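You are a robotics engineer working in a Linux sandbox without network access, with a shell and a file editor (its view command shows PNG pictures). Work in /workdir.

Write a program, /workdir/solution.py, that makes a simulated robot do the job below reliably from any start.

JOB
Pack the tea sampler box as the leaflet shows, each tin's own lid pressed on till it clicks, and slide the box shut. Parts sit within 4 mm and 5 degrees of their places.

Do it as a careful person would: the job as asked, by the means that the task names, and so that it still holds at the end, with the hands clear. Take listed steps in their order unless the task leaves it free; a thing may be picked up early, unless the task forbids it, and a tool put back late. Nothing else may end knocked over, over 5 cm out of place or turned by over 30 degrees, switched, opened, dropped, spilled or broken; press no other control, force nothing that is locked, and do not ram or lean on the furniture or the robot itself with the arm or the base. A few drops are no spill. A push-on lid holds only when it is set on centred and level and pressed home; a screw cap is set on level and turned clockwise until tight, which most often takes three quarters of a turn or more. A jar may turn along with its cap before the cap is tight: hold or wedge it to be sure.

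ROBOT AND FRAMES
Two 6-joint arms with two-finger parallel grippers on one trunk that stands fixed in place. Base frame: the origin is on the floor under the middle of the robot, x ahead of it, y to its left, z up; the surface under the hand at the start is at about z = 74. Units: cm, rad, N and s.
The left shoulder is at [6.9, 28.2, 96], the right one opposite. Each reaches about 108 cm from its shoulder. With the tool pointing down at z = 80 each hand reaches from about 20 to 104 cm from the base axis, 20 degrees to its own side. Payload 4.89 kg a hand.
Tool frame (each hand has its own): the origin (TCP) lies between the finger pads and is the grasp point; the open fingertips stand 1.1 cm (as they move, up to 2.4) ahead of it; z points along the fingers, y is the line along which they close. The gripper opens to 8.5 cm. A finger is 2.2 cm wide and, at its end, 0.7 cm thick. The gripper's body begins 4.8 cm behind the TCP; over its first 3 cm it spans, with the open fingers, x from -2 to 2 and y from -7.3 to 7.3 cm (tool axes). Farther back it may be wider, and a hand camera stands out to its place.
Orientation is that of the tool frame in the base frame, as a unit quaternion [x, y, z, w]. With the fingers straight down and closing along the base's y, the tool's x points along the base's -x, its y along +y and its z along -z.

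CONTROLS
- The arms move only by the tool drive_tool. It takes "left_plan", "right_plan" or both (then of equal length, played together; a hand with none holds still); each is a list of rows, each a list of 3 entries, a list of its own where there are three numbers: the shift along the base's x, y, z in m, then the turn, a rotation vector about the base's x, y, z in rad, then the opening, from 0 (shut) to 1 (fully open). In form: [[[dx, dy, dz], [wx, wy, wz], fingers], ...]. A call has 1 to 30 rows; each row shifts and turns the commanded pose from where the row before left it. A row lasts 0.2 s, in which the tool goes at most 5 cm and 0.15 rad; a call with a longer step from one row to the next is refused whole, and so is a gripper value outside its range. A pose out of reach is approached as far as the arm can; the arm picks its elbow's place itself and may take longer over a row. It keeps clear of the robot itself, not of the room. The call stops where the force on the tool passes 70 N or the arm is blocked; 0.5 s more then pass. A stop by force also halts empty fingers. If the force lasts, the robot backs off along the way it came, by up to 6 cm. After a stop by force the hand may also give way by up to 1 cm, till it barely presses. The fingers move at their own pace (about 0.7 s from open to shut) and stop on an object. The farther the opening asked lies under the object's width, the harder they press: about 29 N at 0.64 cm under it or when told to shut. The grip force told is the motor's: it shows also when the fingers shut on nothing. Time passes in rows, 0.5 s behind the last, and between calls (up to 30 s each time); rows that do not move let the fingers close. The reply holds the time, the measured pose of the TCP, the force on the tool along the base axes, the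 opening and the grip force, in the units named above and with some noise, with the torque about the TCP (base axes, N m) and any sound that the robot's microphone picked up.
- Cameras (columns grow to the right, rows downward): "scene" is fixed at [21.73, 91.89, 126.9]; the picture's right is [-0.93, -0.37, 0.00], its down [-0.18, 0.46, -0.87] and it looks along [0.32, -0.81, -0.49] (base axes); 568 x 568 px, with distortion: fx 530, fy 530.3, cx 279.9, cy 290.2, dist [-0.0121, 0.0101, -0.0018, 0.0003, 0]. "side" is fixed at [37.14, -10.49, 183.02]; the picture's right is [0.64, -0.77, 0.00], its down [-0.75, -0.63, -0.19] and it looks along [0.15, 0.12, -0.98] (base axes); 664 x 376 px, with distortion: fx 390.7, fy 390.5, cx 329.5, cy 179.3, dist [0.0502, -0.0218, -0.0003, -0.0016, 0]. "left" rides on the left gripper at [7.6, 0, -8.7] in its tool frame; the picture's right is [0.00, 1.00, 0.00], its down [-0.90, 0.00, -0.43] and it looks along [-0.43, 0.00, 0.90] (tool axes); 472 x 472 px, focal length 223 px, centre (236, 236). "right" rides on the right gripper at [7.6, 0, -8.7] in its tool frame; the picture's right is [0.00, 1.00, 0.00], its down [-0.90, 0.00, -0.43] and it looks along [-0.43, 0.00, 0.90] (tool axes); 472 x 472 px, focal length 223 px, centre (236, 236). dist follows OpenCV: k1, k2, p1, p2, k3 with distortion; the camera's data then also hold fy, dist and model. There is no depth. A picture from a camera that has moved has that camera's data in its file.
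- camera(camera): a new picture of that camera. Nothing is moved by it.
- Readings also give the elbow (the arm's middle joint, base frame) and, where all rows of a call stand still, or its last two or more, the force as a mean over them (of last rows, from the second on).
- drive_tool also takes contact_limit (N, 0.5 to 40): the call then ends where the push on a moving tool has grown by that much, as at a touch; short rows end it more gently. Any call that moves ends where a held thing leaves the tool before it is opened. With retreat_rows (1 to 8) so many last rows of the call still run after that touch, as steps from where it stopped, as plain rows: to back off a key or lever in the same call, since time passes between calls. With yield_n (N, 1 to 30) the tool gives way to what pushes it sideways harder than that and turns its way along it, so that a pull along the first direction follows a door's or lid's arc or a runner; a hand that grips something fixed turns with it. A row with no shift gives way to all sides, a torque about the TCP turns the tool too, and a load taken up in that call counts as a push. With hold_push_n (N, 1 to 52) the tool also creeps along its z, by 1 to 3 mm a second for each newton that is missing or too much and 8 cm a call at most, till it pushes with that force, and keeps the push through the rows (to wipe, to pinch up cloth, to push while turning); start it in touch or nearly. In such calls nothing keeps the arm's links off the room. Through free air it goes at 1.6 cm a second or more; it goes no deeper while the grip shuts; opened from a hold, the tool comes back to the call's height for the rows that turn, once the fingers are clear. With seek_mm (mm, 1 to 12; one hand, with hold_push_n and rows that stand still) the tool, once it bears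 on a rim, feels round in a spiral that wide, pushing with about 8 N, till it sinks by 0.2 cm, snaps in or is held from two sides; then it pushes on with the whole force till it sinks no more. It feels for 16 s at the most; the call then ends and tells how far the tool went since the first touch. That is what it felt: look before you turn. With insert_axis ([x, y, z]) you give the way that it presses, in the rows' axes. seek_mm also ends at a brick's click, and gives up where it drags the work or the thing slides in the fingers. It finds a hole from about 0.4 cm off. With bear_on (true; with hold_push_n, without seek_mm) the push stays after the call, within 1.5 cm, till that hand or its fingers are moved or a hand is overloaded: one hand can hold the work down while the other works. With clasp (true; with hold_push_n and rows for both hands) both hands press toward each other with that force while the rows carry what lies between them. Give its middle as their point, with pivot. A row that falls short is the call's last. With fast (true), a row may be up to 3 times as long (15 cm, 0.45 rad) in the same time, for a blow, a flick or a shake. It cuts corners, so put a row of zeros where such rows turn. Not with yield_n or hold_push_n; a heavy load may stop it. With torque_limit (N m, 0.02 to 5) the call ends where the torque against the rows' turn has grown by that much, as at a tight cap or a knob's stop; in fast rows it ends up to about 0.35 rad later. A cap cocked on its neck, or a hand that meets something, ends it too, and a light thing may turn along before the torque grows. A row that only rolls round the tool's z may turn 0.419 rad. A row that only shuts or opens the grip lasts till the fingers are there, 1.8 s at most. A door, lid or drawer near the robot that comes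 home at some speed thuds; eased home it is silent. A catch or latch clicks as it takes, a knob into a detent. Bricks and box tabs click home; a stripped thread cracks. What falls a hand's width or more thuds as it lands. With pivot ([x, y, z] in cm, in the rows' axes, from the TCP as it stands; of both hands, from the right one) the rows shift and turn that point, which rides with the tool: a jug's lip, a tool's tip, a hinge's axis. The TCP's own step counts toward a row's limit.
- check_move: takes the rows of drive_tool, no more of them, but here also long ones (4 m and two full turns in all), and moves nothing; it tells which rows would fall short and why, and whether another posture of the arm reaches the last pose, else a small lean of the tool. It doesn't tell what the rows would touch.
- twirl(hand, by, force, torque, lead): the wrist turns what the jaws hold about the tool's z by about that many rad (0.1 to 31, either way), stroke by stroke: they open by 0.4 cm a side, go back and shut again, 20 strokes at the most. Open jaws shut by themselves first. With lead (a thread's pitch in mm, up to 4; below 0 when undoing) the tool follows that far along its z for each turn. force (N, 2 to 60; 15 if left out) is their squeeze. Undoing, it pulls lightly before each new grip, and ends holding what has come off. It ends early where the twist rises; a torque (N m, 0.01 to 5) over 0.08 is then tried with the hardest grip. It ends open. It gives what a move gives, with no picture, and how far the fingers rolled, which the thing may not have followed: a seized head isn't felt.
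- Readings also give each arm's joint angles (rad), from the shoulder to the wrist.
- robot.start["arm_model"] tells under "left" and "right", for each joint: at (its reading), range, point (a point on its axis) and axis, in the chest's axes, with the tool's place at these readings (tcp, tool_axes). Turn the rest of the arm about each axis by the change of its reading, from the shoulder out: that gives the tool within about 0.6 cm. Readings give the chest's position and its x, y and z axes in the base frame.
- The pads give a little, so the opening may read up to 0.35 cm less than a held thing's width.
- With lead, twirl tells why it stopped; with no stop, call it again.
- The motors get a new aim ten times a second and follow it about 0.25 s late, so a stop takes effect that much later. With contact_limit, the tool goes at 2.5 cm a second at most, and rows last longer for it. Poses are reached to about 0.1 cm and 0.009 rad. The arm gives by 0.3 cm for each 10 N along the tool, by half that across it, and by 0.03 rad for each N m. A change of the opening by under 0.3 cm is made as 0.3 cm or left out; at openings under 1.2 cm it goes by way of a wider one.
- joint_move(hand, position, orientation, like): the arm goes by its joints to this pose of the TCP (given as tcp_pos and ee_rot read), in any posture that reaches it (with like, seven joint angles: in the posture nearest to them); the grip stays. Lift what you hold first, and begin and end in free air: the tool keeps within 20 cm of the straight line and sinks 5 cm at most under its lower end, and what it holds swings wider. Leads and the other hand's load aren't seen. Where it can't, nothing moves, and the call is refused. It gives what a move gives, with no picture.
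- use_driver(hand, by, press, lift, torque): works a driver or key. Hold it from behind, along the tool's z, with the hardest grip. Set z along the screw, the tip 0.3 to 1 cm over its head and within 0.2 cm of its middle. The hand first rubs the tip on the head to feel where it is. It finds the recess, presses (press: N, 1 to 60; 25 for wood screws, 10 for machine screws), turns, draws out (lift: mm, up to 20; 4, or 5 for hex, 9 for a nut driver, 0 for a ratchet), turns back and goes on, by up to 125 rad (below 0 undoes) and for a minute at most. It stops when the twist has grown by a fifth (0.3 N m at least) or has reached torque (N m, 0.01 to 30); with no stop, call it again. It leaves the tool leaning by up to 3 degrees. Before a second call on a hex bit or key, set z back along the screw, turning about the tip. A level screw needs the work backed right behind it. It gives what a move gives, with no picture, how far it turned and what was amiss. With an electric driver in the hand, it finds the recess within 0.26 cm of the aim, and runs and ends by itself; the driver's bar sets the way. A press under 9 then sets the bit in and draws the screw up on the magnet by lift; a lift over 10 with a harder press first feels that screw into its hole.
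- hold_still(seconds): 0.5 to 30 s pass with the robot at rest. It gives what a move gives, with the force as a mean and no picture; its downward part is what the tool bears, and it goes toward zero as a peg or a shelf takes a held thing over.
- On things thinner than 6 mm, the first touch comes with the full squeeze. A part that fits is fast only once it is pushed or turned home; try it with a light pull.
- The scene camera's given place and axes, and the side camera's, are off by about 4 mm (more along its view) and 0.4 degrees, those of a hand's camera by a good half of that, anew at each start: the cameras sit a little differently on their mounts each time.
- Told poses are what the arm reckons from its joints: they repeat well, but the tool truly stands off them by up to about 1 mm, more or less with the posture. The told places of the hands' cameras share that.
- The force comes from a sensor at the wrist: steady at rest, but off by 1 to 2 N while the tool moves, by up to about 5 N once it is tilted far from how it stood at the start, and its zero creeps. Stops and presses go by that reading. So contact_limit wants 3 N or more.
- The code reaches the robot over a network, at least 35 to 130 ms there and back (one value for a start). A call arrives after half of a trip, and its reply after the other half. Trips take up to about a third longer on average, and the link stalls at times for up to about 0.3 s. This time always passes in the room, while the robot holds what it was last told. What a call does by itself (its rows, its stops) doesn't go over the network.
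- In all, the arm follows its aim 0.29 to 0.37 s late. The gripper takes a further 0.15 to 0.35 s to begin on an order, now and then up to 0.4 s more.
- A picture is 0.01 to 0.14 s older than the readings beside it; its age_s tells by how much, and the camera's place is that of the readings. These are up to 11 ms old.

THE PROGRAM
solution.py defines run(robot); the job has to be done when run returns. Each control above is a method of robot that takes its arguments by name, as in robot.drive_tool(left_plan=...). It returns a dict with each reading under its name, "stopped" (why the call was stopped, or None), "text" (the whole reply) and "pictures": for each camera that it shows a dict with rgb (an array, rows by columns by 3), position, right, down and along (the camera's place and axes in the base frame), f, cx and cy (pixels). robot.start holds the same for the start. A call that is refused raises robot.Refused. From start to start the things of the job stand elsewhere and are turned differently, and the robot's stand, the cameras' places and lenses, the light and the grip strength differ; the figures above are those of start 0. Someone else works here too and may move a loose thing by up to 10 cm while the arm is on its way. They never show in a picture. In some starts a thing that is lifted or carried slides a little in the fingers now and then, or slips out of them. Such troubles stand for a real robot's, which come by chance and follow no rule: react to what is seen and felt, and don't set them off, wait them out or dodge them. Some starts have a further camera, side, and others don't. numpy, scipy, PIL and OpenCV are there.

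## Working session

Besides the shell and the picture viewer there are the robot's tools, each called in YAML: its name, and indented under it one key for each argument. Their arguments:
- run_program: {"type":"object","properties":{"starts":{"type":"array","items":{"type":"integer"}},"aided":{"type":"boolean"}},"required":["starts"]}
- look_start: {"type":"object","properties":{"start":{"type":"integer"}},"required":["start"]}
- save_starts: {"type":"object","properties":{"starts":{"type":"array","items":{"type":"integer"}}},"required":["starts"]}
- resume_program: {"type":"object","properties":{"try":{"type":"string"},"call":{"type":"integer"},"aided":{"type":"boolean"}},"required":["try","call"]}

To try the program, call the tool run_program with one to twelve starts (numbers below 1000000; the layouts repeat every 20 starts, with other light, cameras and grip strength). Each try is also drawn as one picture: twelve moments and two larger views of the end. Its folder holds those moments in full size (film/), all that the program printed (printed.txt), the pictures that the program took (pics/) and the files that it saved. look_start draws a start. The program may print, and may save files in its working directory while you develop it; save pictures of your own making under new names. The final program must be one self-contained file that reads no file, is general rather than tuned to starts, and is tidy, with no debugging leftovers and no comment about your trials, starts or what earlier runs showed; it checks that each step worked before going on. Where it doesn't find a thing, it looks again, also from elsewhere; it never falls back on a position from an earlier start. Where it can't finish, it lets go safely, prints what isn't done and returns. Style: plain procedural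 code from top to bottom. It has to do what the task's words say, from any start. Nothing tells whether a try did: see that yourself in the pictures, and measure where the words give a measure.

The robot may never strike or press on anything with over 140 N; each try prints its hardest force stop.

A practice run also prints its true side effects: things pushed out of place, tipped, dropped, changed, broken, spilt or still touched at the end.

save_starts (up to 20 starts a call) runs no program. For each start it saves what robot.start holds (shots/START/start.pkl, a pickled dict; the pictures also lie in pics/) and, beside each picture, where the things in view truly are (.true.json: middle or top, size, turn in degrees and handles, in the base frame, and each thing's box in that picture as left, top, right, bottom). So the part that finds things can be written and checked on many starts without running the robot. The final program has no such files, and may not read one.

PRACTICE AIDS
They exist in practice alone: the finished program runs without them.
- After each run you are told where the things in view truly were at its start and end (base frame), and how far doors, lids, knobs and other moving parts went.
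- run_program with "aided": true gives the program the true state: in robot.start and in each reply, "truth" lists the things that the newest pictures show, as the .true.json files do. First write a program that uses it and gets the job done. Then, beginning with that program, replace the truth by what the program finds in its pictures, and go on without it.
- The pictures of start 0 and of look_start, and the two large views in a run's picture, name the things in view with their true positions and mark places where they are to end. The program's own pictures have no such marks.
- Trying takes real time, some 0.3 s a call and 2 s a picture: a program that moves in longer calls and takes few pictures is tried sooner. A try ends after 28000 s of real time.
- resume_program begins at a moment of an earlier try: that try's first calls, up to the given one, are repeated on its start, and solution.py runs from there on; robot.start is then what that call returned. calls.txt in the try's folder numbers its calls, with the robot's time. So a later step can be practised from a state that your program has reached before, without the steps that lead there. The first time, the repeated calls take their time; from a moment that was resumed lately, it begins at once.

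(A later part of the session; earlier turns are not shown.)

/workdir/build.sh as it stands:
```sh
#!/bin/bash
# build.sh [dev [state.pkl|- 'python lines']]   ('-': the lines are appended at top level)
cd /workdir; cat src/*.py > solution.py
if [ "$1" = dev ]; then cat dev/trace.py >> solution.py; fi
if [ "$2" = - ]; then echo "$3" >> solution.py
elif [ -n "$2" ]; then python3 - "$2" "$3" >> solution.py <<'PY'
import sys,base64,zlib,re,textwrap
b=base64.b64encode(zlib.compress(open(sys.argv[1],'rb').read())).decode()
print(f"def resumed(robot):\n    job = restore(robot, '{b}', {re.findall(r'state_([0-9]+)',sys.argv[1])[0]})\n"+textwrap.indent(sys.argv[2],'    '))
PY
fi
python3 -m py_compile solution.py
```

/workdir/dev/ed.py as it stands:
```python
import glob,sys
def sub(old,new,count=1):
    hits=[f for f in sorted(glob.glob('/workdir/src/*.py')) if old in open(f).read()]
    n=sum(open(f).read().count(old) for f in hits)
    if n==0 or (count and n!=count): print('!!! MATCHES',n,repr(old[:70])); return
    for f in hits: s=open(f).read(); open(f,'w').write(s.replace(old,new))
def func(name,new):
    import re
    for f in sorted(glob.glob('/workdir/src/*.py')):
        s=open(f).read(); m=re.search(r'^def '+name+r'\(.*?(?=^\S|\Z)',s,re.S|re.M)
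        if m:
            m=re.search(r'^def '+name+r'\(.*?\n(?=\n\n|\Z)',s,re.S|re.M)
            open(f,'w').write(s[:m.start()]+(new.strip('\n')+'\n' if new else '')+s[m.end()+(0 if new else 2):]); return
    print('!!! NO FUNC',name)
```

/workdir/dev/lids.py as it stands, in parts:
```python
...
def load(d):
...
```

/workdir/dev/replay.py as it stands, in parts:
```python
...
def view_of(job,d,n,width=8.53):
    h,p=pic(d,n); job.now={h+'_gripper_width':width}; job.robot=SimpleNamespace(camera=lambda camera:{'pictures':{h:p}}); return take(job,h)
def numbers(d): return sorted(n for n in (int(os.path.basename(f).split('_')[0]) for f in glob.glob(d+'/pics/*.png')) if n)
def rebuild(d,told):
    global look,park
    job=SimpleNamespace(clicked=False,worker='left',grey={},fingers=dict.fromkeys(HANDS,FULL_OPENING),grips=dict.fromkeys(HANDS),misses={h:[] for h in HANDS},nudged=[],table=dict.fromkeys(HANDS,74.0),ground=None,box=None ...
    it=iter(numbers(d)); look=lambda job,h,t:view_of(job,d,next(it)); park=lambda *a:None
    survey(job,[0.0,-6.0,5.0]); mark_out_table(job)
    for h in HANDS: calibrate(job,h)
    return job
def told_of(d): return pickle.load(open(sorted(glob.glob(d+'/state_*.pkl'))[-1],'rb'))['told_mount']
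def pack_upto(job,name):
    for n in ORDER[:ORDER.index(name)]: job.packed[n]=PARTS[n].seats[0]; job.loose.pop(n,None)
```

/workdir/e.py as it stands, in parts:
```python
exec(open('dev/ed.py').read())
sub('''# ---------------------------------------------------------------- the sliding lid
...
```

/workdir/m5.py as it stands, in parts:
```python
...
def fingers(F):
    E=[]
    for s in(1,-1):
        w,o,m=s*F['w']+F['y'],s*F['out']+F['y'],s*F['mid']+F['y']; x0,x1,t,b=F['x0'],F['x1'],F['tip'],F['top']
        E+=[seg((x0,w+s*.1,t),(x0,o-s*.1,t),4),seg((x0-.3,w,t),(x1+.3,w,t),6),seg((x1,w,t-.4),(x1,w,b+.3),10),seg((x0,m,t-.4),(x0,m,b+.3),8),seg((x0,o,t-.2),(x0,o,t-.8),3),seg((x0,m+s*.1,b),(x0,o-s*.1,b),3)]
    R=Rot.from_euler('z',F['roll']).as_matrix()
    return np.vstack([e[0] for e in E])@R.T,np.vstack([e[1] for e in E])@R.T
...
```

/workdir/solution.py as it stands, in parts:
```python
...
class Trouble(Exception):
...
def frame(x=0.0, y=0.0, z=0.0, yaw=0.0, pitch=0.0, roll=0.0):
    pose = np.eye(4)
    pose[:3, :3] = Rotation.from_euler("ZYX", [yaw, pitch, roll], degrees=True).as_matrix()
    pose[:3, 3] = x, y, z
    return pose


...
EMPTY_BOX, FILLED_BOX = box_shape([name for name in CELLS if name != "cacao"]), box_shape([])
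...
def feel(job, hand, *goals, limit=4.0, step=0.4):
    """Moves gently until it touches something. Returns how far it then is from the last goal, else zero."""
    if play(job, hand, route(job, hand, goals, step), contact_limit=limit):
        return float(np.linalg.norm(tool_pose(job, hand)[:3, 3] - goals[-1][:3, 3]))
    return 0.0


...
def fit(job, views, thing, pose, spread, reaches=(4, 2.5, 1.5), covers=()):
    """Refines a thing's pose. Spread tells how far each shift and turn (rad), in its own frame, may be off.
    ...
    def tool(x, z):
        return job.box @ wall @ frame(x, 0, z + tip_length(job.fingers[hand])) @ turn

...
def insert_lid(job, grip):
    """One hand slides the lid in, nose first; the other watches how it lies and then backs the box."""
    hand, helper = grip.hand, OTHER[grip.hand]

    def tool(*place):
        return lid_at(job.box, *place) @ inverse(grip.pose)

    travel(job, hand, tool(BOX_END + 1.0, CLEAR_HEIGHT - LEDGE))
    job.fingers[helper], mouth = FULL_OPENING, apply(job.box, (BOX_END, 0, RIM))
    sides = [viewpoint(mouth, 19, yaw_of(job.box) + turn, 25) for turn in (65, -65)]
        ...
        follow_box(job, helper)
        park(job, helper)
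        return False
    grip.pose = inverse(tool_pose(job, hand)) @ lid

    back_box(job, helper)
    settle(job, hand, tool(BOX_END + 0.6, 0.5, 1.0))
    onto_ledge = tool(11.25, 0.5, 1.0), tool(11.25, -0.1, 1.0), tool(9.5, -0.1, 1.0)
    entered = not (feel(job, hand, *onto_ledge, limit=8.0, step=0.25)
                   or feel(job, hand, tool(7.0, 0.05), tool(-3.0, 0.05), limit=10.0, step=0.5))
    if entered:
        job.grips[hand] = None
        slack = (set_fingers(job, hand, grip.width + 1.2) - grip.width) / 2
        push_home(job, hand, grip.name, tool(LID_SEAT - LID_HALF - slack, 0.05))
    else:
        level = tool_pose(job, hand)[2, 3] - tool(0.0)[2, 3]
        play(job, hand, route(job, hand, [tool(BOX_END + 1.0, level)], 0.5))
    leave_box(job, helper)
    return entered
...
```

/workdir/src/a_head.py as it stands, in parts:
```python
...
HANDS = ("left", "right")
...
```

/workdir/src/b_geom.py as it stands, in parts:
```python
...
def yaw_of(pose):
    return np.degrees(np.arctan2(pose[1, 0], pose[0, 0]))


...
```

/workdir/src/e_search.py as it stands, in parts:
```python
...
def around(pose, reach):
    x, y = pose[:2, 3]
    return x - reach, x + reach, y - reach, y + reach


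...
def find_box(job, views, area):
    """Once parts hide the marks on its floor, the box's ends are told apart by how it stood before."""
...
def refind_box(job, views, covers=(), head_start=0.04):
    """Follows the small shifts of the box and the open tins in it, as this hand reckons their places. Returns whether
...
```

View /workdir/v/a.png

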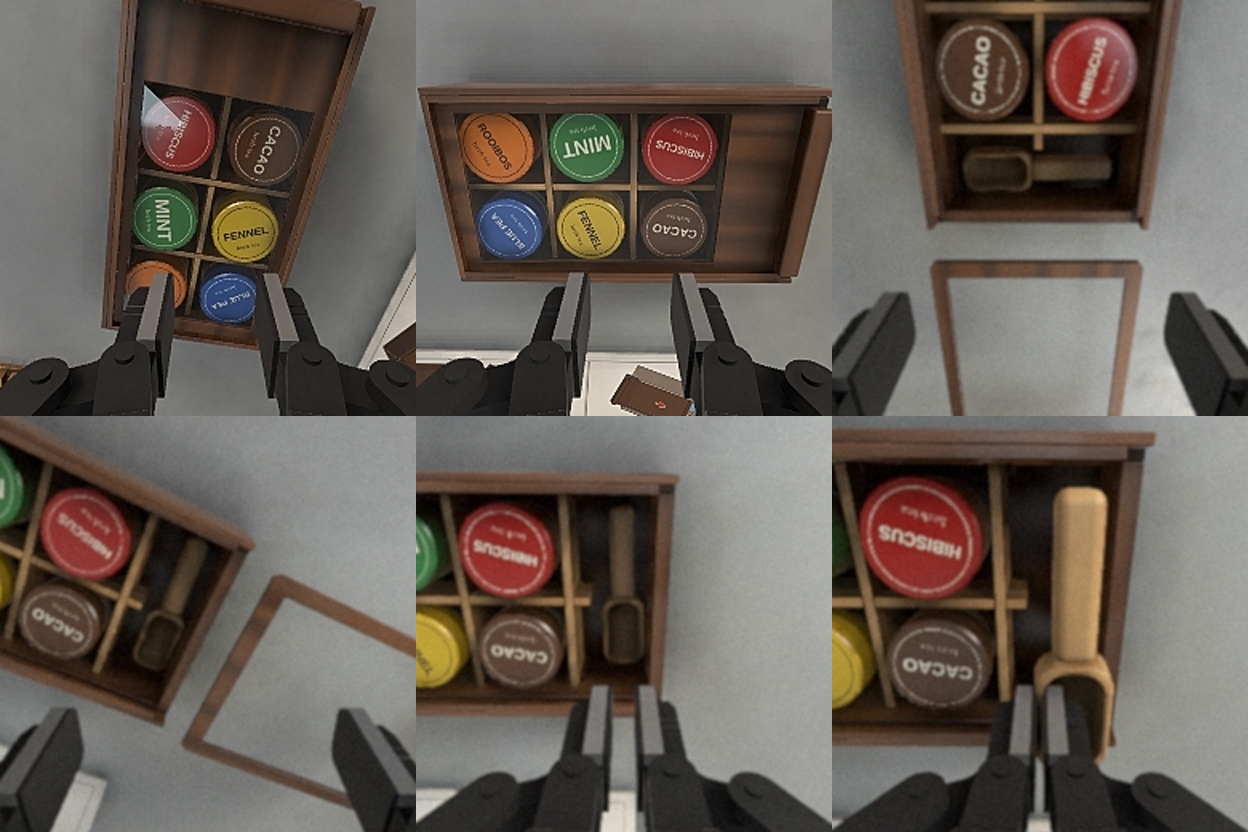

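```bash
cd /workdir; cat dev/replay.py; cat dev/trace.py
```

```text
# rebuilds the job of a clean run from its pictures
exec(open('/workdir/dev/off.py').read())
def pic(d,n):
    f=glob.glob(f'{d}/pics/{n:03d}_*.png')[0] if isinstance(n,int) else f'{d}/pics/{n}.png'
    p=json.load(open(f[:-4]+'.json')); p['rgb']=cv2.imread(f)[:,:,::-1].copy(); return f[:-4].split('_')[-1],p
def view_of(job,d,n,width=8.53):
    h,p=pic(d,n); job.now={h+'_gripper_width':width}; job.robot=SimpleNamespace(camera=lambda camera:{'pictures':{h:p}}); return take(job,h)
def numbers(d): return sorted(n for n in (int(os.path.basename(f).split('_')[0]) for f in glob.glob(d+'/pics/*.png')) if n)
def rebuild(d,told):
    global look,park
    job=SimpleNamespace(clicked=False,worker='left',grey={},fingers=dict.fromkeys(HANDS,FULL_OPENING),grips=dict.fromkeys(HANDS),misses={h:[] for h in HANDS},nudged=[],table=dict.fromkeys(HANDS,74.0),ground=None,box=None,rack=None,leaflet=None,loose=dict.fromkeys(ORDER),lost=set(ORDER),packed={},told_mount=dict(told),mount=dict(told))
    it=iter(numbers(d)); look=lambda job,h,t:view_of(job,d,next(it)); park=lambda *a:None
    survey(job,[0.0,-6.0,5.0]); mark_out_table(job)
    for h in HANDS: calibrate(job,h)
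    return job
def told_of(d): return pickle.load(open(sorted(glob.glob(d+'/state_*.pkl'))[-1],'rb'))['told_mount']
def pack_upto(job,name):
    for n in ORDER[:ORDER.index(name)]: job.packed[n]=PARTS[n].seats[0]; job.loose.pop(n,None)


# ================= development tracing (not part of the final program)
import pickle, sys, time, base64, zlib, traceback
np.set_printoptions(precision=2, suppress=True, linewidth=200)
DEV = SimpleNamespace(calls=0, job=None, fits=[], drops={}, log=[], finds=[], armed=None, truth=None, tries=8, go_on=False, most=1400)
def say(*a): DEV.log.append(' '.join(map(str, a)))
class Counting:
    def __init__(s, r): s.r = r; s.start = r.start; s.Refused = r.Refused
    def __getattr__(s, k):
        f = getattr(s.r, k)
        def g(**kw):
            j = DEV.job
            if k == 'check_move':
                DEV.calls += 1; out = f(**kw); say('  check', list(kw)[0], out['text'][-120:].replace('\n', ' ')); return out
            DEV.calls += 1
            if DEV.calls > DEV.most: raise KeyboardInterrupt('too many calls')
            h = 'left' if 'left_plan' in kw or kw.get('hand') == 'left' else 'right'
            cut = None
            if k == 'drive_tool' and DEV.armed and j.grips[h] and 'contact_limit' not in kw and len(kw[h + '_plan']) > 5:
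                rows = kw[h + '_plan']; cut = max(1, min(len(rows) - 1, int(DEV.armed * len(rows)) - 2)); DEV.armed = None
                j.fingers[h] = j.grips[h].width + 0.7
                rows = (rows + [[[0, 0, 0], [0, 0, 0], 0]] * 3)[:min(30, cut + 4)]
                kw[h + '_plan'] = rows[:cut] + [[a, b, j.fingers[h] / FULL_OPENING] for a, b, _ in rows[cut:]]
            out = f(**kw)
            if k == 'camera': DEV.truth = out.get('truth')
            if cut: out['stopped'] = 'TEST DROP: the held thing left the tool'
            if k != 'camera':
                lim = kw.get('contact_limit')
                if getattr(DEV, 'joints', False) or 'short' in out['text'] or 'reach' in out['text']: say(f"  #{DEV.calls} {h[0]} JOINTS {np.degrees(out[h + '_joint angles']).round()} tcp {np.array(out[h + '_tcp_pos'])} z {Rotation.from_quat(out[h + '_ee_rot']).as_matrix()[:, 2]} x {Rotation.from_quat(out[h + '_ee_rot']).as_matrix()[:, 0]}", ' '.join(l for l in out['text'].split('\n') if 'short' in l or 'reach' in l)[:250])
                if lim or out['stopped'] or out.get('heard'):
                    p = np.array(out[h + '_tcp_pos']); q = apply(inverse(j.box), p) if j and j.box is not None else p
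                    say(f"  #{DEV.calls} {h[0]} lim {lim} box{q} F{np.array(out[h + '_ft_force'])} w{out[h + '_gripper_width']} {(out['stopped'] or '').replace('the force on the tool changed by as much as was asked', 'TOUCH').replace('stopped in ', '').split('; the commanded')[0][:200]} {out.get('heard') or ''}")
            return out
        return g
_begin = begin
def begin(robot):
    if hasattr(DEV, 'chance'):
        rng = np.random.default_rng(int(np.asarray(robot.start['pictures']['left']['rgb']).sum()))
        DEV.drops = {n: [float(rng.uniform(*DEV.span))] for n in ORDER if rng.uniform() < DEV.chance.get(PARTS[n].kind, 0)}
    DEV.job = _begin(Counting(robot)); return DEV.job
_take = take
def take(job, hand):
    v = _take(job, hand); v.call = DEV.calls; v.truth = DEV.truth
    if v.truth: true_places(v.truth)
    return v
DEV.told = {}
def true_places(truth):
    b = next((t for t in truth if t['name'] == 'sampler box'), None)
    if b is None: return
    B = inverse(frame(*b['centre'][:2], 74, b['yaw'])); out = []
    for t in truth:
        p = apply(B, t['centre']); n = t['name']
        if n == 'sampler box' or abs(p[0]) > 12 or abs(p[1]) > 7 or p[2] > 6.5: continue
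        if n[:-4] in CELLS: g = CELLS[n[:-4]]
        elif n == 'long divider': g = (LONG_SEAT, 0)
        elif n == 'short divider': g = (min(SHORT_SEATS, key=lambda s: abs(s - p[0])), 0); n += str(g[0])
        elif n == 'caddy scoop': g = (9.2, 0)
        elif n == 'sliding lid': g = (.2, 0)
        else: continue
        d = np.r_[p[:2] - g, p[2]]
        if n not in DEV.told or np.abs(DEV.told[n] - d).max() > 0.12:
            DEV.told[n] = d; out.append(f"{n} ({d[0]:.2f} {d[1]:.2f} z{d[2]:.1f} t{t['tilt']}" + (f" y{wrap(t['yaw'] - b['yaw']):.0f})" if n[:-4] not in CELLS else ")"))
        DEV.last = getattr(DEV, 'last', {}); DEV.last[n] = (d, t['tilt'])
    if out: say(f"  #{DEV.calls} TRUE", '; '.join(out))
def _name(th):
    return next((k for k, v in globals().items() if v is th), 'other')
def _logged(fn):
    def g(job, views, thing, pose, *a, **k):
        p, s = fn(job, views, thing, pose, *a, **k); who = sys._getframe(1).f_code.co_name
        if who not in ('fit_widely', 'best_fit', 'weigh', '<listcomp>') and not (who == 'look_over' and fn is _fit):
            d = twist(pose, p); d[3:] *= 57.3
            for v in views: DEV.fits.append((v.call, v.hand, _name(thing), pose, p, s, v.width, job.mount[v.hand], job.told_mount[v.hand]))
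            say(f"  #{views[-1].call} {who} {_name(thing)} {s:.2f} {d}")
        return p, s
    return g
_fit = fit; fit = _logged(fit); fit_widely = _logged(fit_widely)
def _state(job): return {k: v for k, v in vars(job).items() if k not in ('robot', 'now')}
def _traced(name):
    f = globals()[name]
    def g(job, *a, **k):
        words = [x for x in a if isinstance(x, (str, int, float))]
        if name in STEPS_SAVED:
            pickle.dump(_state(job), open(f'state_{DEV.calls}.pkl', 'wb')); say(f"#{DEV.calls} t={job.now['clock']:.0f} {name} {words}")
        if name == 'find_askew':
            pickle.dump((_state(job), [SimpleNamespace(**{**vars(v), 'rgb': np.uint8(np.round(v.rgb))}) for v in a[0]], a[1], a[2]), open(f'find_{DEV.calls}.pkl', 'wb'))
        if name == 'put_in' and DEV.drops.get(a[0].name): DEV.armed = DEV.drops[a[0].name].pop(0)
        t = time.time()
        try: out = f(job, *a, **k)
        except (TypeError, ValueError, KeyError, AttributeError, IndexError, NameError) as e:
            if not hasattr(e, 'told'): print(traceback.format_exc()[-400:]); e.told = 1
            raise
        except Trouble as e:
            if name == 'pack' and DEV.go_on: print('SKIPPED', a[0], e); job.loose.pop(a[0], 0); job.packed[a[0]] = PARTS[a[0]].seats[0]; return
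            if not hasattr(e, 'told'): say(f"  #{DEV.calls} TROUBLE in {name}: {e}"); e.told = 1
            raise
        if name == 'find_askew': say(f"  #{DEV.calls} found {time.time() - t:.0f}s", None if out[1] is None else f"{out[0]:.2f} base{apply(out[1], PARTS[a[1]].middle)} box{apply(inverse(job.box) @ out[1], PARTS[a[1]].middle)} tilt {tilt_of(out[1]):.0f} yaw {yaw_of(out[1]):.0f}")
        if name == 'plan_drag': say(f"  drag {time.time() - t:.0f}s", out and f"{out[0]} at box{apply(inverse(job.box), out[1][:3, 3])} by box{job.box[:3, :3].T @ out[2][:3, 3]}")
        if name == 'pinches_on' and out and sys._getframe(1).f_code.co_name != 'plan_drag': say(f"  pinches {len(out)} {time.time() - t:.0f}s", out and f"best {out[0][0]:.2f} w{out[0][2]}")
        if name == 'plan_handover': say(f"  handover {time.time() - t:.0f}s", out and f"ease {out[0][0]:.2f} w{out[0][2]} pinch at {out[0][1][:3, 3]} z {out[0][1][:3, 2]} meet {out[3][:3, 3]}")
        if name == 'set_fingers' and job.fingers[a[0]] < out - 0.15: say(f"  #{DEV.calls} {a[0][0]} fingers {a[1]:.2f} -> {out} grip {job.now[a[0] + '_grip_force']}")
        if name == 'set_fingers' and job.fingers[a[0]] > out + 0.15: say(f"  spread {a[1]} -> {out} grip {job.now[a[0] + '_grip_force']}")
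        if name == 'set_fingers' and np.linalg.norm(job.now[a[0] + '_ft_force']) > 3: say(f"  #{DEV.calls} {a[0][0]} opened {a[1]:.2f} -> {out} F{np.array(job.now[a[0] + '_ft_force'])}")
        if name == 'survey': say('  box', job.box[:3, 3], round(yaw_of(job.box), 1), 'lost', job.lost)
        if name == 'tint' and sys._getframe(1).f_code.co_name == 'check_kind': n = job.grips[a[0][0].hand].name; say('  kind', n, {k[:4]: round(float(mismatch(k, *out)), 2) for k in COLOURS if k[-3:] == n[-3:]}, round(float(out[1]), 2))
        if name == 'turn_for_lid' and out: say('  turn', out)
        return out
    globals()[name] = g
STEPS_SAVED = ['lift_lying_tin', 'survey', 'pack', 'relocate', 'make_room_for_lid', 'fetch_askew', 'insert_lid']
for _k in STEPS_SAVED + ['set_fingers', 'find_askew', 'put_in', 'fetch', 'press_cap', 'pinches_on', 'plan_handover', 'plan_drag', 'turn_for_lid', 'free_hands', 'tint']: _traced(_k)
INSERTS['lid'] = insert_lid
_run = run
def run(robot):
    try:
        (resumed if 'resumed' in globals() else _run)(robot)
    except BaseException:
        e = traceback.format_exc(); print(e[-40:] if 'too many calls' in e else e[-330:])
    pickle.dump(_state(DEV.job), open(f'state_{DEV.calls}.pkl', 'wb')); pickle.dump(DEV.fits, open('fits.pkl', 'wb')); open('log.txt', 'w').write('\n'.join(DEV.log) + '\n')
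    print('calls', DEV.calls, 'clock', DEV.job.now['clock'])
    if hasattr(DEV, 'last'): print('off:', ' '.join(f"{n[:3]}{n[-3:]} {np.hypot(*d[:2]):.2f}" for n, (d, t) in DEV.last.items() if np.hypot(*d[:2]) > 0.25 or t > 2))
def restore(robot, blob, calls):
    job = SimpleNamespace(robot=Counting(robot), now=robot.start, **pickle.loads(zlib.decompress(base64.b64decode(blob))))
    job.nudged = getattr(job, 'nudged', [])
    DEV.job = job; DEV.calls = calls; return job
```

```bash
cd /workdir; grep -n cam runs/082_start156/calls.txt | awk -F'[: ]' '$2>515 && $2<610{printf "%s ", $2}'; echo; python3 - <<'E'
import glob,cv2,numpy as np
d='runs/082_start156/pics/'
ns=['605_left','608_left','622_left','625_left','748_left','751_left','890_left','893_left']
ims=[cv2.resize(cv2.imread(d+n+'.png')[80:400,76:396],None,fx=1,fy=1) for n in ns]
cv2.imwrite('v/a.png',np.vstack([np.hstack(ims[:4]),np.hstack(ims[4:])]))
E
cat dev/off.py; ls runs/*/state_*.pkl | tail -3
```

```text
516 524 531 538 541 543 551 554 567 570 586 589 604 607 
# offline helpers: load the sources and turn saved pictures into views
import glob,pickle,json,sys,os
exec(''.join(open(f).read() for f in sorted(glob.glob('/workdir/src/*.py'))))
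def blank_job():
    return SimpleNamespace(mount={},told_mount={},table={h:74. for h in HANDS},now={},box=None,leaflet=None,rack=None,lost=set(ORDER),packed={},grey={})
def pkl_view(job,f):
    p,r,t=pickle.load(open(f,'rb')); h='left' if '_left' in f else 'right'
    job.now=r
    if h not in job.mount:
        job.told_mount[h]=inverse(tool_pose(job,h))@camera_pose(p); job.mount[h]=job.told_mount[h].copy()
    job.robot=SimpleNamespace(camera=lambda camera:{'pictures':{h:p}})
    v=take(job,h); v.truth=t; return v
def tpose(t,z=74.): return frame(t['centre'][0],t['centre'][1],z,t['yaw'])
def draw(job,view,items,scale=2,crop=None,gam=0.7):
    im=(255*(np.clip(view.rgb[:,:,::-1],0,255)/255)**gam).astype(np.uint8); x0,y0,x1,y1=crop or (0,0,472,400)
    im=cv2.resize(im[y0:y1,x0:x1],None,fx=scale,fy=scale,interpolation=cv2.INTER_CUBIC)
    for k,(th,pose) in enumerate(items):
        e=edges_in_sight(job,view,th,pose)
        for a in (pixels(view,apply(inverse(eye(job,view))@pose,e[:,:3]))-[x0,y0]+.5)*scale-.5:
            cv2.circle(im,(int(a[0]*4),int(a[1]*4)),3,[(0,255,0),(255,0,255),(255,255,0),(0,0,255)][k%4],-1,cv2.LINE_AA,2)
    return im
def sheet(ims,cols,out='/workdir/v/a.png'):
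    H=max(i.shape[0] for i in ims);W=max(i.shape[1] for i in ims)
    ims=[cv2.copyMakeBorder(i,0,H-i.shape[0],0,W-i.shape[1],0) for i in ims]
    while len(ims)%cols: ims.append(np.zeros_like(ims[0]))
    cv2.imwrite(out,np.vstack([np.hstack(ims[i:i+cols]) for i in range(0,len(ims),cols)]))
def survey_views(d):
    job=blank_job(); V=[pkl_view(job,f'{d}/ov_{h}{k}.pkl') for h in HANDS for k in range(3)]
    for h in HANDS: calibrate_on_fingers(job,h,[v for v in V if v.hand==h])
    T={}
    for v in V:
        for t in v.truth: T[(t['name'],tuple(t['centre']))]=t
    return job,V,list(T.values())
DIRS=sorted(glob.glob('/workdir/runs/00[456]_start*'),key=lambda d:d[-2:])
np.set_printoptions(linewidth=200,precision=3,suppress=True)
def run_views(run):
    """job, function call->view, fits"""
    d=glob.glob(f'/workdir/runs/{run}*')[0]; F=pickle.load(open(d+'/fits.pkl','rb'))
    cams=[int(l.split()[0]) for l in open(d+'/calls.txt') if l.strip().endswith('camera')]
    files=sorted((f for f in glob.glob(d+'/pics/*.png') if not os.path.basename(f).startswith('000')),key=lambda f:int(os.path.basename(f).split('_')[0]))
    PIC=dict(zip(cams[::-1],files[::-1]))
    st=pickle.load(open(max(glob.glob(d+'/state_*.pkl'),key=lambda f:int(f.split('_')[-1][:-4])),'rb'))
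    job=SimpleNamespace(**st)
    def view(c,w=None):
        f=PIC[c]; h=f[:-4].split('_')[-1]; p=json.load(open(f[:-4]+'.json')); p['rgb']=cv2.imread(f)[:,:,::-1]
        job.now={h+'_gripper_width':w or next((x[6] for x in F if x[0]==c),8.53)}
        job.robot=SimpleNamespace(camera=lambda camera:{'pictures':{h:p}}); return take(job,h)
    return job,view,F
runs/078_start136/state_385.pkl
runs/079_start136/state_339.pkl
runs/080_start136/state_324.pkl
```

View /workdir/v/a.png

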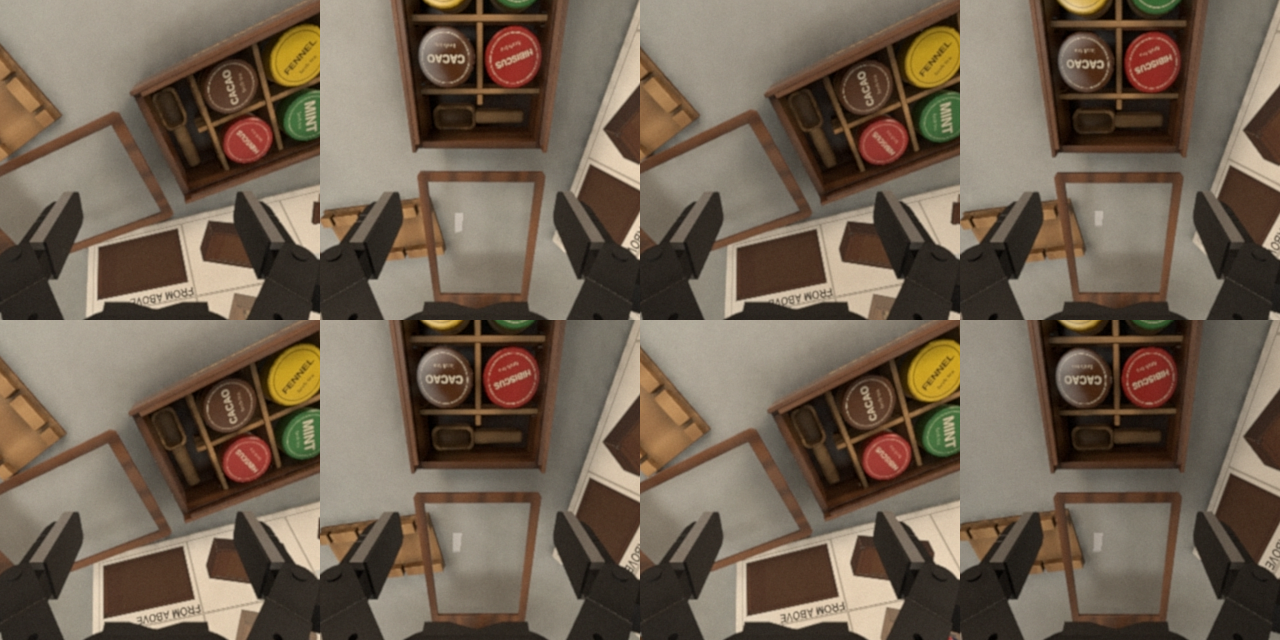

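```bash
cd /workdir; cat > /tmp/rb156.py <<'E'
exec(open('/workdir/dev/replay.py').read())
d='runs/082_start156'
p={h:json.load(open(f'{d}/pics/000_{h}.json')) for h in HANDS}
told=told_of('runs/068_start230')
job=rebuild(d,told)
pack_upto(job,'sliding lid')
V=[view_of(job,d,n,1.2) for n in (591,595)]
print(find_box(job,V,around(job.box,12)),refind_box(job,V),job.box[:3,3],yaw_of(job.box),job.table)
job.worker='right'
st={k:v for k,v in vars(job).items() if k not in('robot','now')}
pickle.dump(st,open(d+'/state_541.pkl','wb'))
E
python3 /tmp/rb156.py
./build.sh dev runs/082_start156/state_541.pkl "job.aim={h:tool_pose(job,h) for h in HANDS}
job.fingers={h:opening(job,h) for h in HANDS}
DEV.most=625
pack(job,'sliding lid')"
```

```text
True True [59.966  3.495 74.083] -89.83554113862705 {'left': np.float64(74.03976102664247), 'right': np.float64(74.08314216982305)}
```

resume_program:
  try: "082_start156"
  call: 541
  aided: true

```text
start 156: the program ran to its end; ended at 977 s after 53 calls; force stops 0; side effects: none; picture: runs/083_start156/film.png
truly, at the start (base frame, cm): sampler box middle [60.1, 3.7, 77.1], turned -90.0 degrees; long divider middle [52.2, -22.7, 76.4], turned -81.0 degrees; short divider middle [40.4, -24.5, 76.4], turned -81.0 degrees; short divider middle [44.3, -23.9, 76.4], turned -81.0 degrees; short divider middle [48.3, -23.2, 76.4], turned -81.0 degrees; rooibos tin middle [62.7, 34.6, 75.9], turned -51.0 degrees; mint tin middle [77.1, 34.2, 75.9], turned -53.0 degrees; hibiscus tin middle [76.4, 43.9, 75.9], turned -64.0 degrees; blue pea tin middle [53.5, 44.6, 75.9], turned -91.0 degrees; fennel tin middle [57.9, 52.5, 75.9], turned -119.0 degrees; cacao tin middle [62.7, 26.2, 75.9], turned -73.0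 degrees; caddy scoop middle [63.6, -20.6, 74.9], turned 113.0 degrees; sliding lid middle [42.0, 5.0, 74.9], turned -90.0 degrees; rooibos lid middle [49.2, 51.3, 74.6], turned 175.0 degrees; mint lid middle [41.3, 23.2, 74.6], turned -6.0 degrees; hibiscus lid middle [40.4, 40.8, 74.6], turned -160.0 degrees
truly, at the end (base frame, cm): sampler box middle [59.9, 4.0, 77.1], turned -90.0 degrees; long divider middle [59.9, 5.6, 76.4], turned -90.0 degrees; short divider middle [59.9, -2.3, 76.4], turned 1.0 degrees; short divider middle [59.9, 3.5, 76.4], turned 0.0 degrees; short divider middle [59.9, 9.2, 76.4], turned 0.0 degrees; rooibos tin middle [62.8, 12.2, 76.5], turned -7.0 degrees; mint tin middle [62.9, 6.4, 76.5], turned -99.0 degrees; hibiscus tin middle [62.8, 0.4, 76.5], turned -63.0 degrees; blue pea tin middle [57.1, 12.3, 76.5], turned -134.0 degrees; fennel tin middle [57.1, 6.4, 76.5], turned -118.0 degrees; cacao tin middle [57.1, 0.5, 76.5], turned -72.0 degrees; caddy scoop middle [59.9, -5.4, 75.5], turned -89.0 degrees; sliding lid middle [60.0, 3.8, 80.1], turned -90.0 degrees; rooibos lid middle [62.8, 12.2, 78.2], turned -141.0 degrees; mint lid middle [62.9, 6.4, 78.2], turned -6.0 degrees; hibiscus lid middle [62.8, 0.4, 78.2], turned -159.0 degrees
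calls 594 clock 977.1
off:
```

```bash
cd /workdir; cat runs/083_start156/log.txt | cut -c1-260; sed -n '541,570p' runs/082_start156/calls.txt | awk '{printf "%s:%s:%s ", $1,$2,substr($4,1,3)}'; echo;  sed -n '541,594p' runs/083_start156/calls.txt | awk '{printf "%s:%s:%s ", $1,$2,substr($4,1,3)}'
```

```text
#541 t=869 pack ['sliding lid']
  #543 TRUE long divider (0.10 -0.10 z2.4 t0 y0); short divider6.3 (0.00 -0.10 z2.4 t0 y91); short divider0.5 (0.00 -0.10 z2.4 t0 y90); short divider-5.3 (-0.00 -0.10 z2.4 t0 y90); rooibos tin (0.00 -0.10 z2.5 t0); mint tin (-0.10 -0.00 z2.5 t0); hibiscus tin 
  #543 spot SLIDER 0.96 [ 0.   -0.02  0.    0.    0.    0.07]
  #544 r lim 6.0 box[  9.42 -17.86   4.96] F[0.6 0.  0.7] w2.87  
  #546 r lim 5.0 box[  9.43 -17.86   2.92] F[ 0.6 -0.3  0.5] w2.87  
  #547 r fingers 0.55 -> 1.39 grip 20.8
#547 t=880 insert_lid []
  #554 insert_lid SLIDER 0.84 [ 0.06  0.04  0.05  0.13 -0.58  0.18]
  #554 refind_box FILLED_BOX 0.97 [-0.09  0.03  0.    0.    0.   -0.02]
  #556 l lim 3.0 box[-12.92   0.1    4.93] F[0.  0.9 0.8] w2.99  
  #562 r lim 8.0 box[31.77 -0.02  8.24] F[ 0.3 -0.2 -0.5] w1.39  
  #563 r lim 10.0 box[22.09  0.02  8.03] F[0.2 1.4 0.6] w1.39 row 22 (right hand): TOUCH 
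#566 t=924 insert_lid []
  #573 insert_lid SLIDER 0.83 [ 0.07 -0.01  0.06 -0.14  0.24  0.03]
  #573 refind_box FILLED_BOX 0.92 [ 0.02 -0.01  0.    0.    0.    0.06]
  #575 l lim 3.0 box[-12.96  -0.01   4.94] F[-0.8  1.   0.5] w3.04  
  #580 r lim 8.0 box[31.77  0.    8.18] F[ 0.2 -0.4 -0.3] w1.39  
  #581 r lim 10.0 box[19.36  0.01  8.09] F[-1.2 -5.3  5.1] w1.39  
  #583 r lim 10.0 box[10.24  0.09  7.99] F[ 0.4 -5.2  1.6] w2.2 row 25 (right hand): TOUCH 
  #591 TRUE sliding lid (0.00 0.10 z6.1 t0 y0)
  #594 refind_box FILLED_BOX 0.98 [-0.18  0.01  0.    0.    0.   -0.05]
  #594 look_over SHUT_SLIDER 0.96 [-0.06  0.06 -0.02 -0.08  0.1  -0.08]
541:869.3:cam 542:873.2:dri 543:873.4:cam 544:875.8:dri 545:876.7:dri 546:878.4:dri 547:880.1:dri 548:884.3:dri 549:888.8:dri 550:890.6:dri 551:890.7:cam 552:893.6:dri 553:894.5:dri 554:894.6:cam 555:897.4:dri 556:899.7:dri 557:900.6:dri 558:901.6:dri 559:905.5:dri 560:908.9:dri 561:913.2:dri 562:914.4:dri 563:918.1:dri 564:919.2:dri 565:923.8:dri 566:925.5:dri 567:925.7:cam 568:928.6:dri 569:929.5:dri 570:929.7:cam 
541:869.3:cam 542:873.0:dri 543:873.2:cam 544:875.6:dri 545:876.5:dri 546:878.3:dri 547:880.0:dri 548:884.1:dri 549:888.7:dri 550:890.5:dri 551:890.6:cam 552:893.4:dri 553:894.2:dri 554:894.4:cam 555:897.1:dri 556:899.6:dri 557:900.7:dri 558:901.6:dri 559:902.6:dri 560:903.5:dri 561:904.6:dri 562:908.5:dri 563:913.5:dri 564:919.5:dri 565:920.6:dri 566:924.4:dri 567:925.6:dri 568:929.5:dri 569:930.4:dri 570:930.5:cam 571:933.3:dri 572:934.2:dri 573:934.3:cam 574:937.0:dri 575:939.6:dri 576:940.5:dri 577:941.4:dri 578:942.3:dri 579:943.2:dri 580:946.8:dri 581:952.5:dri 582:954.7:dri 583:960.7:dri 584:962.2:dri 585:963.3:dri 586:967.1:dri 587:968.8:dri 588:970.5:dri 589:972.2:dri 590:973.1:dri 591:973.3:cam 592:976.2:dri 593:977.1:dri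 594:977.3:cam 
```

```bash
cd /workdir; python3 - <<'E'
exec(open('dev/ed.py').read())
sub('''    entered = not (feel(job, hand, *onto_ledge, limit=8.0, step=0.25)
                   or feel(job, hand, tool(7.0, 0.05), tool(-3.0, 0.05), limit=10.0, step=0.5))
''','''    entered = (not feel(job, hand, *onto_ledge, limit=8.0, step=0.25)
               and feel(job, hand, tool(7.0, 0.05), tool(-3.0, 0.05), limit=10.0, step=0.5) < 8.0)
''',1)
sub('''    """One hand slides the lid in, nose first; the other watches how it lies and then backs the box."""''',
'''    """One hand slides the lid in, nose first; the other watches how it lies and then backs the box. Held firmly, the
    lid binds in its grooves, so once they carry it, it is pushed on with loose fingers."""''',1)
E
./build.sh dev runs/082_start156/state_541.pkl "job.aim={h:tool_pose(job,h) for h in HANDS}
job.fingers={h:opening(job,h) for h in HANDS}
DEV.most=640
pack(job,'sliding lid')"
# test build: release at the shallowest depth that counts as entered
sed -i 's/tool(7.0, 0.05), tool(-3.0, 0.05), limit=10.0/tool(7.0, 0.05), tool(5.0, 0.05), limit=10.0/' solution.py; grep -n "tool(7.0" solution.py
```

```text
1828:               and feel(job, hand, tool(7.0, 0.05), tool(5.0, 0.05), limit=10.0, step=0.5) < 8.0)
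```

resume_program:
  try: "082_start156"
  call: 541
  aided: true

```text
start 156: the program ran to its end; ended at 935 s after 32 calls; force stops 0; side effects: none; picture: runs/084_start156/film.png
truly, at the start (base frame, cm): sampler box middle [60.1, 3.7, 77.1], turned -90.0 degrees; long divider middle [52.2, -22.7, 76.4], turned -81.0 degrees; short divider middle [40.4, -24.5, 76.4], turned -81.0 degrees; short divider middle [44.3, -23.9, 76.4], turned -81.0 degrees; short divider middle [48.3, -23.2, 76.4], turned -81.0 degrees; rooibos tin middle [62.7, 34.6, 75.9], turned -51.0 degrees; mint tin middle [77.1, 34.2, 75.9], turned -53.0 degrees; hibiscus tin middle [76.4, 43.9, 75.9], turned -64.0 degrees; blue pea tin middle [53.5, 44.6, 75.9], turned -91.0 degrees; fennel tin middle [57.9, 52.5, 75.9], turned -119.0 degrees; cacao tin middle [62.7, 26.2, 75.9], turned -73.0 degrees; caddy scoop middle [63.6, -20.6, 74.9], turned 113.0 degrees; sliding lid middle [42.0, 5.0, 74.9], turned -90.0 degrees; rooibos lid middle [49.2, 51.3, 74.6], turned 175.0 degrees; mint lid middle [41.3, 23.2, 74.6], turned -6.0 degrees; hibiscus lid middle [40.4, 40.8, 74.6], turned -160.0 degrees
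truly, at the end (base frame, cm): sampler box middle [60.0, 3.9, 77.1], turned -90.0 degrees; long divider middle [59.9, 5.5, 76.4], turned -90.0 degrees; short divider middle [59.9, -2.4, 76.4], turned 1.0 degrees; short divider middle [59.9, 3.4, 76.4], turned 0.0 degrees; short divider middle [59.9, 9.2, 76.4], turned 0.0 degrees; rooibos tin middle [62.8, 12.1, 76.5], turned -7.0 degrees; mint tin middle [62.9, 6.4, 76.5], turned -99.0 degrees; hibiscus tin middle [62.9, 0.4, 76.5], turned -63.0 degrees; blue pea tin middle [57.1, 12.2, 76.5], turned -134.0 degrees; fennel tin middle [57.1, 6.4, 76.5], turned -118.0 degrees; cacao tin middle [57.1, 0.4, 76.5], turned -72.0 degrees; caddy scoop middle [59.9, -5.5, 75.5], turned -89.0 degrees; sliding lid middle [60.0, 3.7, 80.1], turned -90.0 degrees; rooibos lid middle [62.8, 12.1, 78.2], turned -141.0 degrees; mint lid middle [62.9, 6.4, 78.2], turned -6.0 degrees; hibiscus lid middle [62.9, 0.4, 78.2], turned -159.0 degrees
calls 573 clock 934.9
off:
```

```bash
cd /workdir; cat runs/084_start156/log.txt | cut -c1-200 | tail -16
```

```text
  #543 spot SLIDER 0.92 [ 0.02 -0.03  0.    0.    0.    0.08]
  #544 r lim 6.0 box[  9.44 -17.88   5.04] F[0.7 0.  0.6] w2.87  
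  #546 r lim 5.0 box[  9.45 -17.88   3.06] F[0.7 0.  0.5] w2.87  
  #547 r fingers 0.55 -> 1.39 grip 21.0
#547 t=880 insert_lid []
  #551 TRUE blue pea tin (-0.10 0.00 z2.5 t0); fennel tin (-0.10 0.00 z2.5 t0); cacao tin (0.10 0.00 z2.5 t0)
  #554 insert_lid SLIDER 0.86 [ 0.09 -0.    0.01  0.28 -0.87  0.14]
  #554 refind_box FILLED_BOX 0.93 [-0.07  0.03  0.    0.    0.   -0.  ]
  #556 l lim 3.0 box[-12.9    0.07   4.96] F[0.2 2.4 1. ] w2.99  
  #558 r lim 8.0 box[31.74  0.1   8.41] F[ 0.4 -0.5 -0.7] w1.39  
  #559 r lim 10.0 box[27.31  0.14  8.18] F[ 0.1 -0.5 -0.6] w1.39  
  #561 r lim 10.0 box[15.33  0.16  8.2 ] F[ 0.3 -0.8  0.1] w2.64  
  #562 r lim 10.0 box[10.1   0.21  8.23] F[ 0.5 -0.2  0.3] w2.64 row 15 (right hand): TOUCH 
  #570 TRUE sliding lid (-0.00 0.00 z6.1 t0 y0)
  #573 refind_box FILLED_BOX 0.96 [0.1  0.03 0.   0.   0.   0.14]
  #573 look_over SHUT_SLIDER 0.96 [-0.08  0.07  0.02  0.06 -0.27 -0.1 ]
```

```bash
cd /workdir; ./build.sh; cp solution.py solution_clean_v5.py; cat > /tmp/b163.py <<'E'
exec(open('/workdir/dev/replay.py').read())
d='runs/082_start163'
job=rebuild(d,told_of('runs/068_start230'))
box0=job.box.copy(); last=box0[:2,3]
for n in numbers(d)[16:]:
    v=view_of(job,d,n,4.0)
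    best=None
    for c in (frame(55.8,-9.6,job.table[v.hand],-88),frame(53.0,-4.2,job.table[v.hand],-92)):
        p,s=fit(job,[v],FILLED_BOX,c,[0.5,0.5,0,0,0,0.03])
        if best is None or s>best[1]: best=(p,s)
    if best[1]>0.8: print(n,v.hand[0],'A' if best[0][1,3]<-7 else 'B',end=' | ')
E
python3 /tmp/b163.py
```

```text
77 r A | 90 r A | 94 r A | 107 r A | 120 r A | 123 r A | 136 r A | 152 r A | 155 r A | 168 r A | 173 l A | 177 l A | 180 l A | 187 r A | 191 r A | 194 r A | 197 r A | 201 r A | 204 r A | 207 r A | 210 r A | 213 r A | 217 r A | 220 r A | 223 r A | 254 l B | 257 l B | 261 l B | 278 l B | 281 l B | 326 l B | 344 l B | 353 l B | 362 l B | 365 l B | 384 l B | 387 l B | 398 l B | 406 l B | 409 l B | 434 l B | 437 l B | 453 l B | 466 l B | 481 l B | 492 l B | 495 l B | 511 l B | 522 l B | 525 l B | 533 l B | 536 l B | 539 l B | 547 r B | 550 r B | 553 r B | 556 r B | 560 l B | 566 l B | 569 l B | 572 l B | 576 l B | 579 l B | 582 l B | 585 l B | 594 l B | 612 l B | 615 l B | 631 l B | 643 l B | 646 l B | 666 l B | 669 l B | 672 l B | 679 r B | 682 r B | 685 r B | 688 r B | 724 r B | 728 r B | 731 r B | 734 r B | 743 r B | 746 r B | 756 l B | 759 l B | 
```

```bash
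cd /workdir; python3 - <<'E'
import glob,cv2,numpy as np
d='runs/082_start163/pics/'
fs=sorted(glob.glob(d+'*.png'),key=lambda s:int(s.split('/')[-1].split('_')[0]))
fs=[f for f in fs if 223<=int(f.split('/')[-1].split('_')[0])<=261]
ims=[]
for f in fs[:8]:
    im=cv2.resize(cv2.imread(f),(300,300),interpolation=cv2.INTER_AREA); cv2.putText(im,f.split('/')[-1][:-4],(4,18),0,.6,(0,255,255),2); ims.append(im)
while len(ims)%4: ims.append(ims[0]*0)
cv2.imwrite('v/a.png',np.vstack([np.hstack(ims[i:i+4]) for i in range(0,len(ims),4)]))
E
```

```text
(no output)
```

View /workdir/v/a.png

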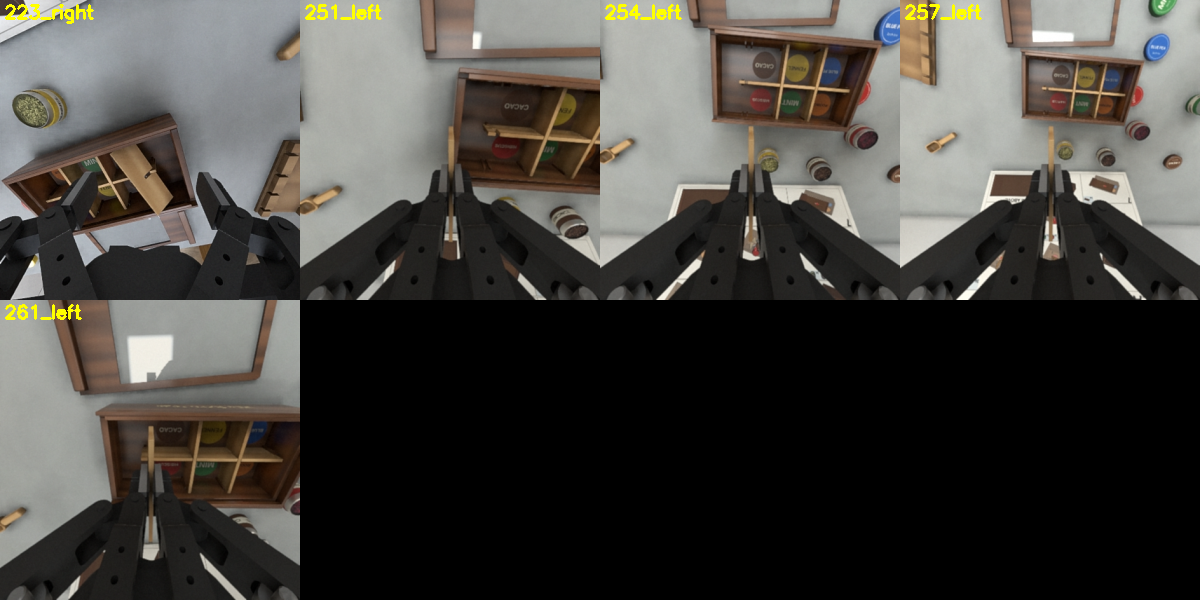

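```bash
cd /workdir; python3 - <<'E'
import glob,os
d='runs/082_start163'
L=[l.split() for l in open(d+'/calls.txt')]
cams=[int(l[0]) for l in L if l[-1]=='camera']
ns=sorted(n for n in (int(os.path.basename(f).split('_')[0]) for f in glob.glob(d+'/pics/*.png')) if n)
m=dict(zip(ns[::-1],cams[::-1])); print(m[223],m[251])
print(' '.join(f'{l[0]}:{l[1]}:{l[-1][:3]}' for l in L[m[223]-1:m[251]]))
E
echo "def run(robot): pass" > solution.py
```

```text
193 218
193:277.2:cam 194:295.4:dri 195:295.4:che 196:295.5:che 197:298.3:dri 198:301.4:dri 199:302.2:dri 200:303.1:dri 201:305.0:dri 202:306.7:dri 203:308.1:dri 204:312.4:dri 205:316.6:dri 206:319.7:dri 207:320.6:dri 208:321.4:dri 209:322.2:dri 210:324.1:dri 211:325.9:dri 212:327.6:dri 213:329.2:dri 214:330.3:dri 215:333.9:dri 216:339.0:dri 217:339.9:dri 218:339.9:cam
```

resume_program:
  try: "082_start163"
  call: 214

```text
start 163: the program ran to its end; ended at 330 s after 0 calls; force stops 0; side effects: sampler short1 is still touched; picture: runs/085_start163/film.png
truly, at the start (base frame, cm): sampler box middle [55.8, -9.6, 77.1], turned -88.0 degrees; long divider middle [50.2, -41.7, 76.4], turned -106.0 degrees; short divider middle [38.7, -38.3, 76.4], turned -106.0 degrees; short divider middle [42.6, -39.4, 76.4], turned -106.0 degrees; short divider middle [46.4, -40.5, 76.4], turned -106.0 degrees; rooibos tin middle [41.5, 40.3, 75.9], turned 97.0 degrees; mint tin middle [54.5, 27.0, 75.9], turned -78.0 degrees; hibiscus tin middle [61.7, 13.5, 75.9], turned -80.0 degrees; blue pea tin middle [57.1, 41.1, 75.9], turned -57.0 degrees; fennel tin middle [68.3, -4.9, 75.9], turned -20.0 degrees; cacao tin middle [69.9, 6.9, 75.9], turned -33.0 degrees; caddy scoop middle [67.9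, -39.4, 74.9], turned 31.0 degrees; sliding lid middle [38.4, -8.3, 74.9], turned -87.0 degrees; rooibos lid middle [46.0, 29.5, 74.6], turned -136.0 degrees; mint lid middle [36.1, 11.1, 74.6], turned 160.0 degrees; hibiscus lid middle [53.6, 7.5, 74.6], turned 33.0 degrees
truly, at the end (base frame, cm): sampler box middle [52.8, -4.1, 77.1], turned -92.0 degrees; long divider middle [52.8, -2.4, 76.4], turned -92.0 degrees; short divider middle [54.0, 18.0, 84.7], turned 52.0 degrees; short divider middle [52.8, -4.6, 76.4], turned -2.0 degrees; short divider middle [52.9, 1.2, 76.4], turned -2.0 degrees; rooibos tin middle [41.5, 40.3, 75.9], turned 97.0 degrees; mint tin middle [54.5, 27.0, 75.9], turned -78.0 degrees; hibiscus tin middle [61.7, 13.5, 75.9], turned -80.0 degrees; blue pea tin middle [57.1, 41.1, 75.9], turned -57.0 degrees; fennel tin middle [68.3, -4.9, 75.9], turned -20.0 degrees; cacao tin middle [69.9, 6.9, 75.9], turned -33.0 degrees; caddy scoop middle [67.9, -39.4, 74.9], turned 31.0 degrees; sliding lid middle [38.4, -8.3, 74.9], turned -87.0 degrees; rooibos lid middle [46.0, 29.5, 74.6], turned -136.0 degrees; mint lid middle [36.1, 11.1, 74.6], turned 160.0 degrees; hibiscus lid middle [53.4, 10.3, 74.6], turned 23.0 degrees
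```

```bash
cd /workdir; ./build.sh; cmp solution.py solution_clean_v5.py && echo restored
```

```text
restored
```

```bash
cd /workdir; echo "def run(robot): pass" > solution.py
```

```text
(no output)
```

resume_program:
  try: "082_start163"
  call: 200

```text
start 163: the program ran to its end; ended at 303 s after 0 calls; force stops 0; side effects: none; picture: runs/086_start163/film.png
truly, at the start (base frame, cm): sampler box middle [55.8, -9.6, 77.1], turned -88.0 degrees; long divider middle [50.2, -41.7, 76.4], turned -106.0 degrees; short divider middle [38.7, -38.3, 76.4], turned -106.0 degrees; short divider middle [42.6, -39.4, 76.4], turned -106.0 degrees; short divider middle [46.4, -40.5, 76.4], turned -106.0 degrees; rooibos tin middle [41.5, 40.3, 75.9], turned 97.0 degrees; mint tin middle [54.5, 27.0, 75.9], turned -78.0 degrees; hibiscus tin middle [61.7, 13.5, 75.9], turned -80.0 degrees; blue pea tin middle [57.1, 41.1, 75.9], turned -57.0 degrees; fennel tin middle [68.3, -4.9, 75.9], turned -20.0 degrees; cacao tin middle [69.9, 6.9, 75.9], turned -33.0 degrees; caddy scoop middle [67.9, -39.4, 74.9], turned 31.0 degrees; sliding lid middle [38.4, -8.3, 74.9], turned -87.0 degrees; rooibos lid middle [46.0, 29.5, 74.6], turned -136.0 degrees; mint lid middle [36.1, 11.1, 74.6], turned 160.0 degrees; hibiscus lid middle [53.6, 7.5, 74.6], turned 33.0 degrees
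truly, at the end (base frame, cm): sampler box middle [55.8, -9.6, 77.1], turned -88.0 degrees; long divider middle [55.8, -7.8, 76.4], turned -88.0 degrees; short divider middle [56.0, -15.2, 78.8], turned 17.0 degrees; short divider middle [55.9, -10.0, 76.4], turned 2.0 degrees; short divider middle [55.6, -4.2, 76.4], turned 2.0 degrees; rooibos tin middle [41.5, 40.3, 75.9], turned 97.0 degrees; mint tin middle [54.5, 27.0, 75.9], turned -78.0 degrees; hibiscus tin middle [61.7, 13.5, 75.9], turned -80.0 degrees; blue pea tin middle [57.1, 41.1, 75.9], turned -57.0 degrees; fennel tin middle [68.3, -4.9, 75.9], turned -20.0 degrees; cacao tin middle [69.9, 6.9, 75.9], turned -33.0 degrees; caddy scoop middle [67.9, -39.4, 74.9], turned 31.0 degrees; sliding lid middle [38.4, -8.3, 74.9], turned -87.0 degrees; rooibos lid middle [46.0, 29.5, 74.6], turned -136.0 degrees; mint lid middle [36.1, 11.1, 74.6], turned 160.0 degrees; hibiscus lid middle [53.6, 7.5, 74.6], turned 33.0 degrees
```

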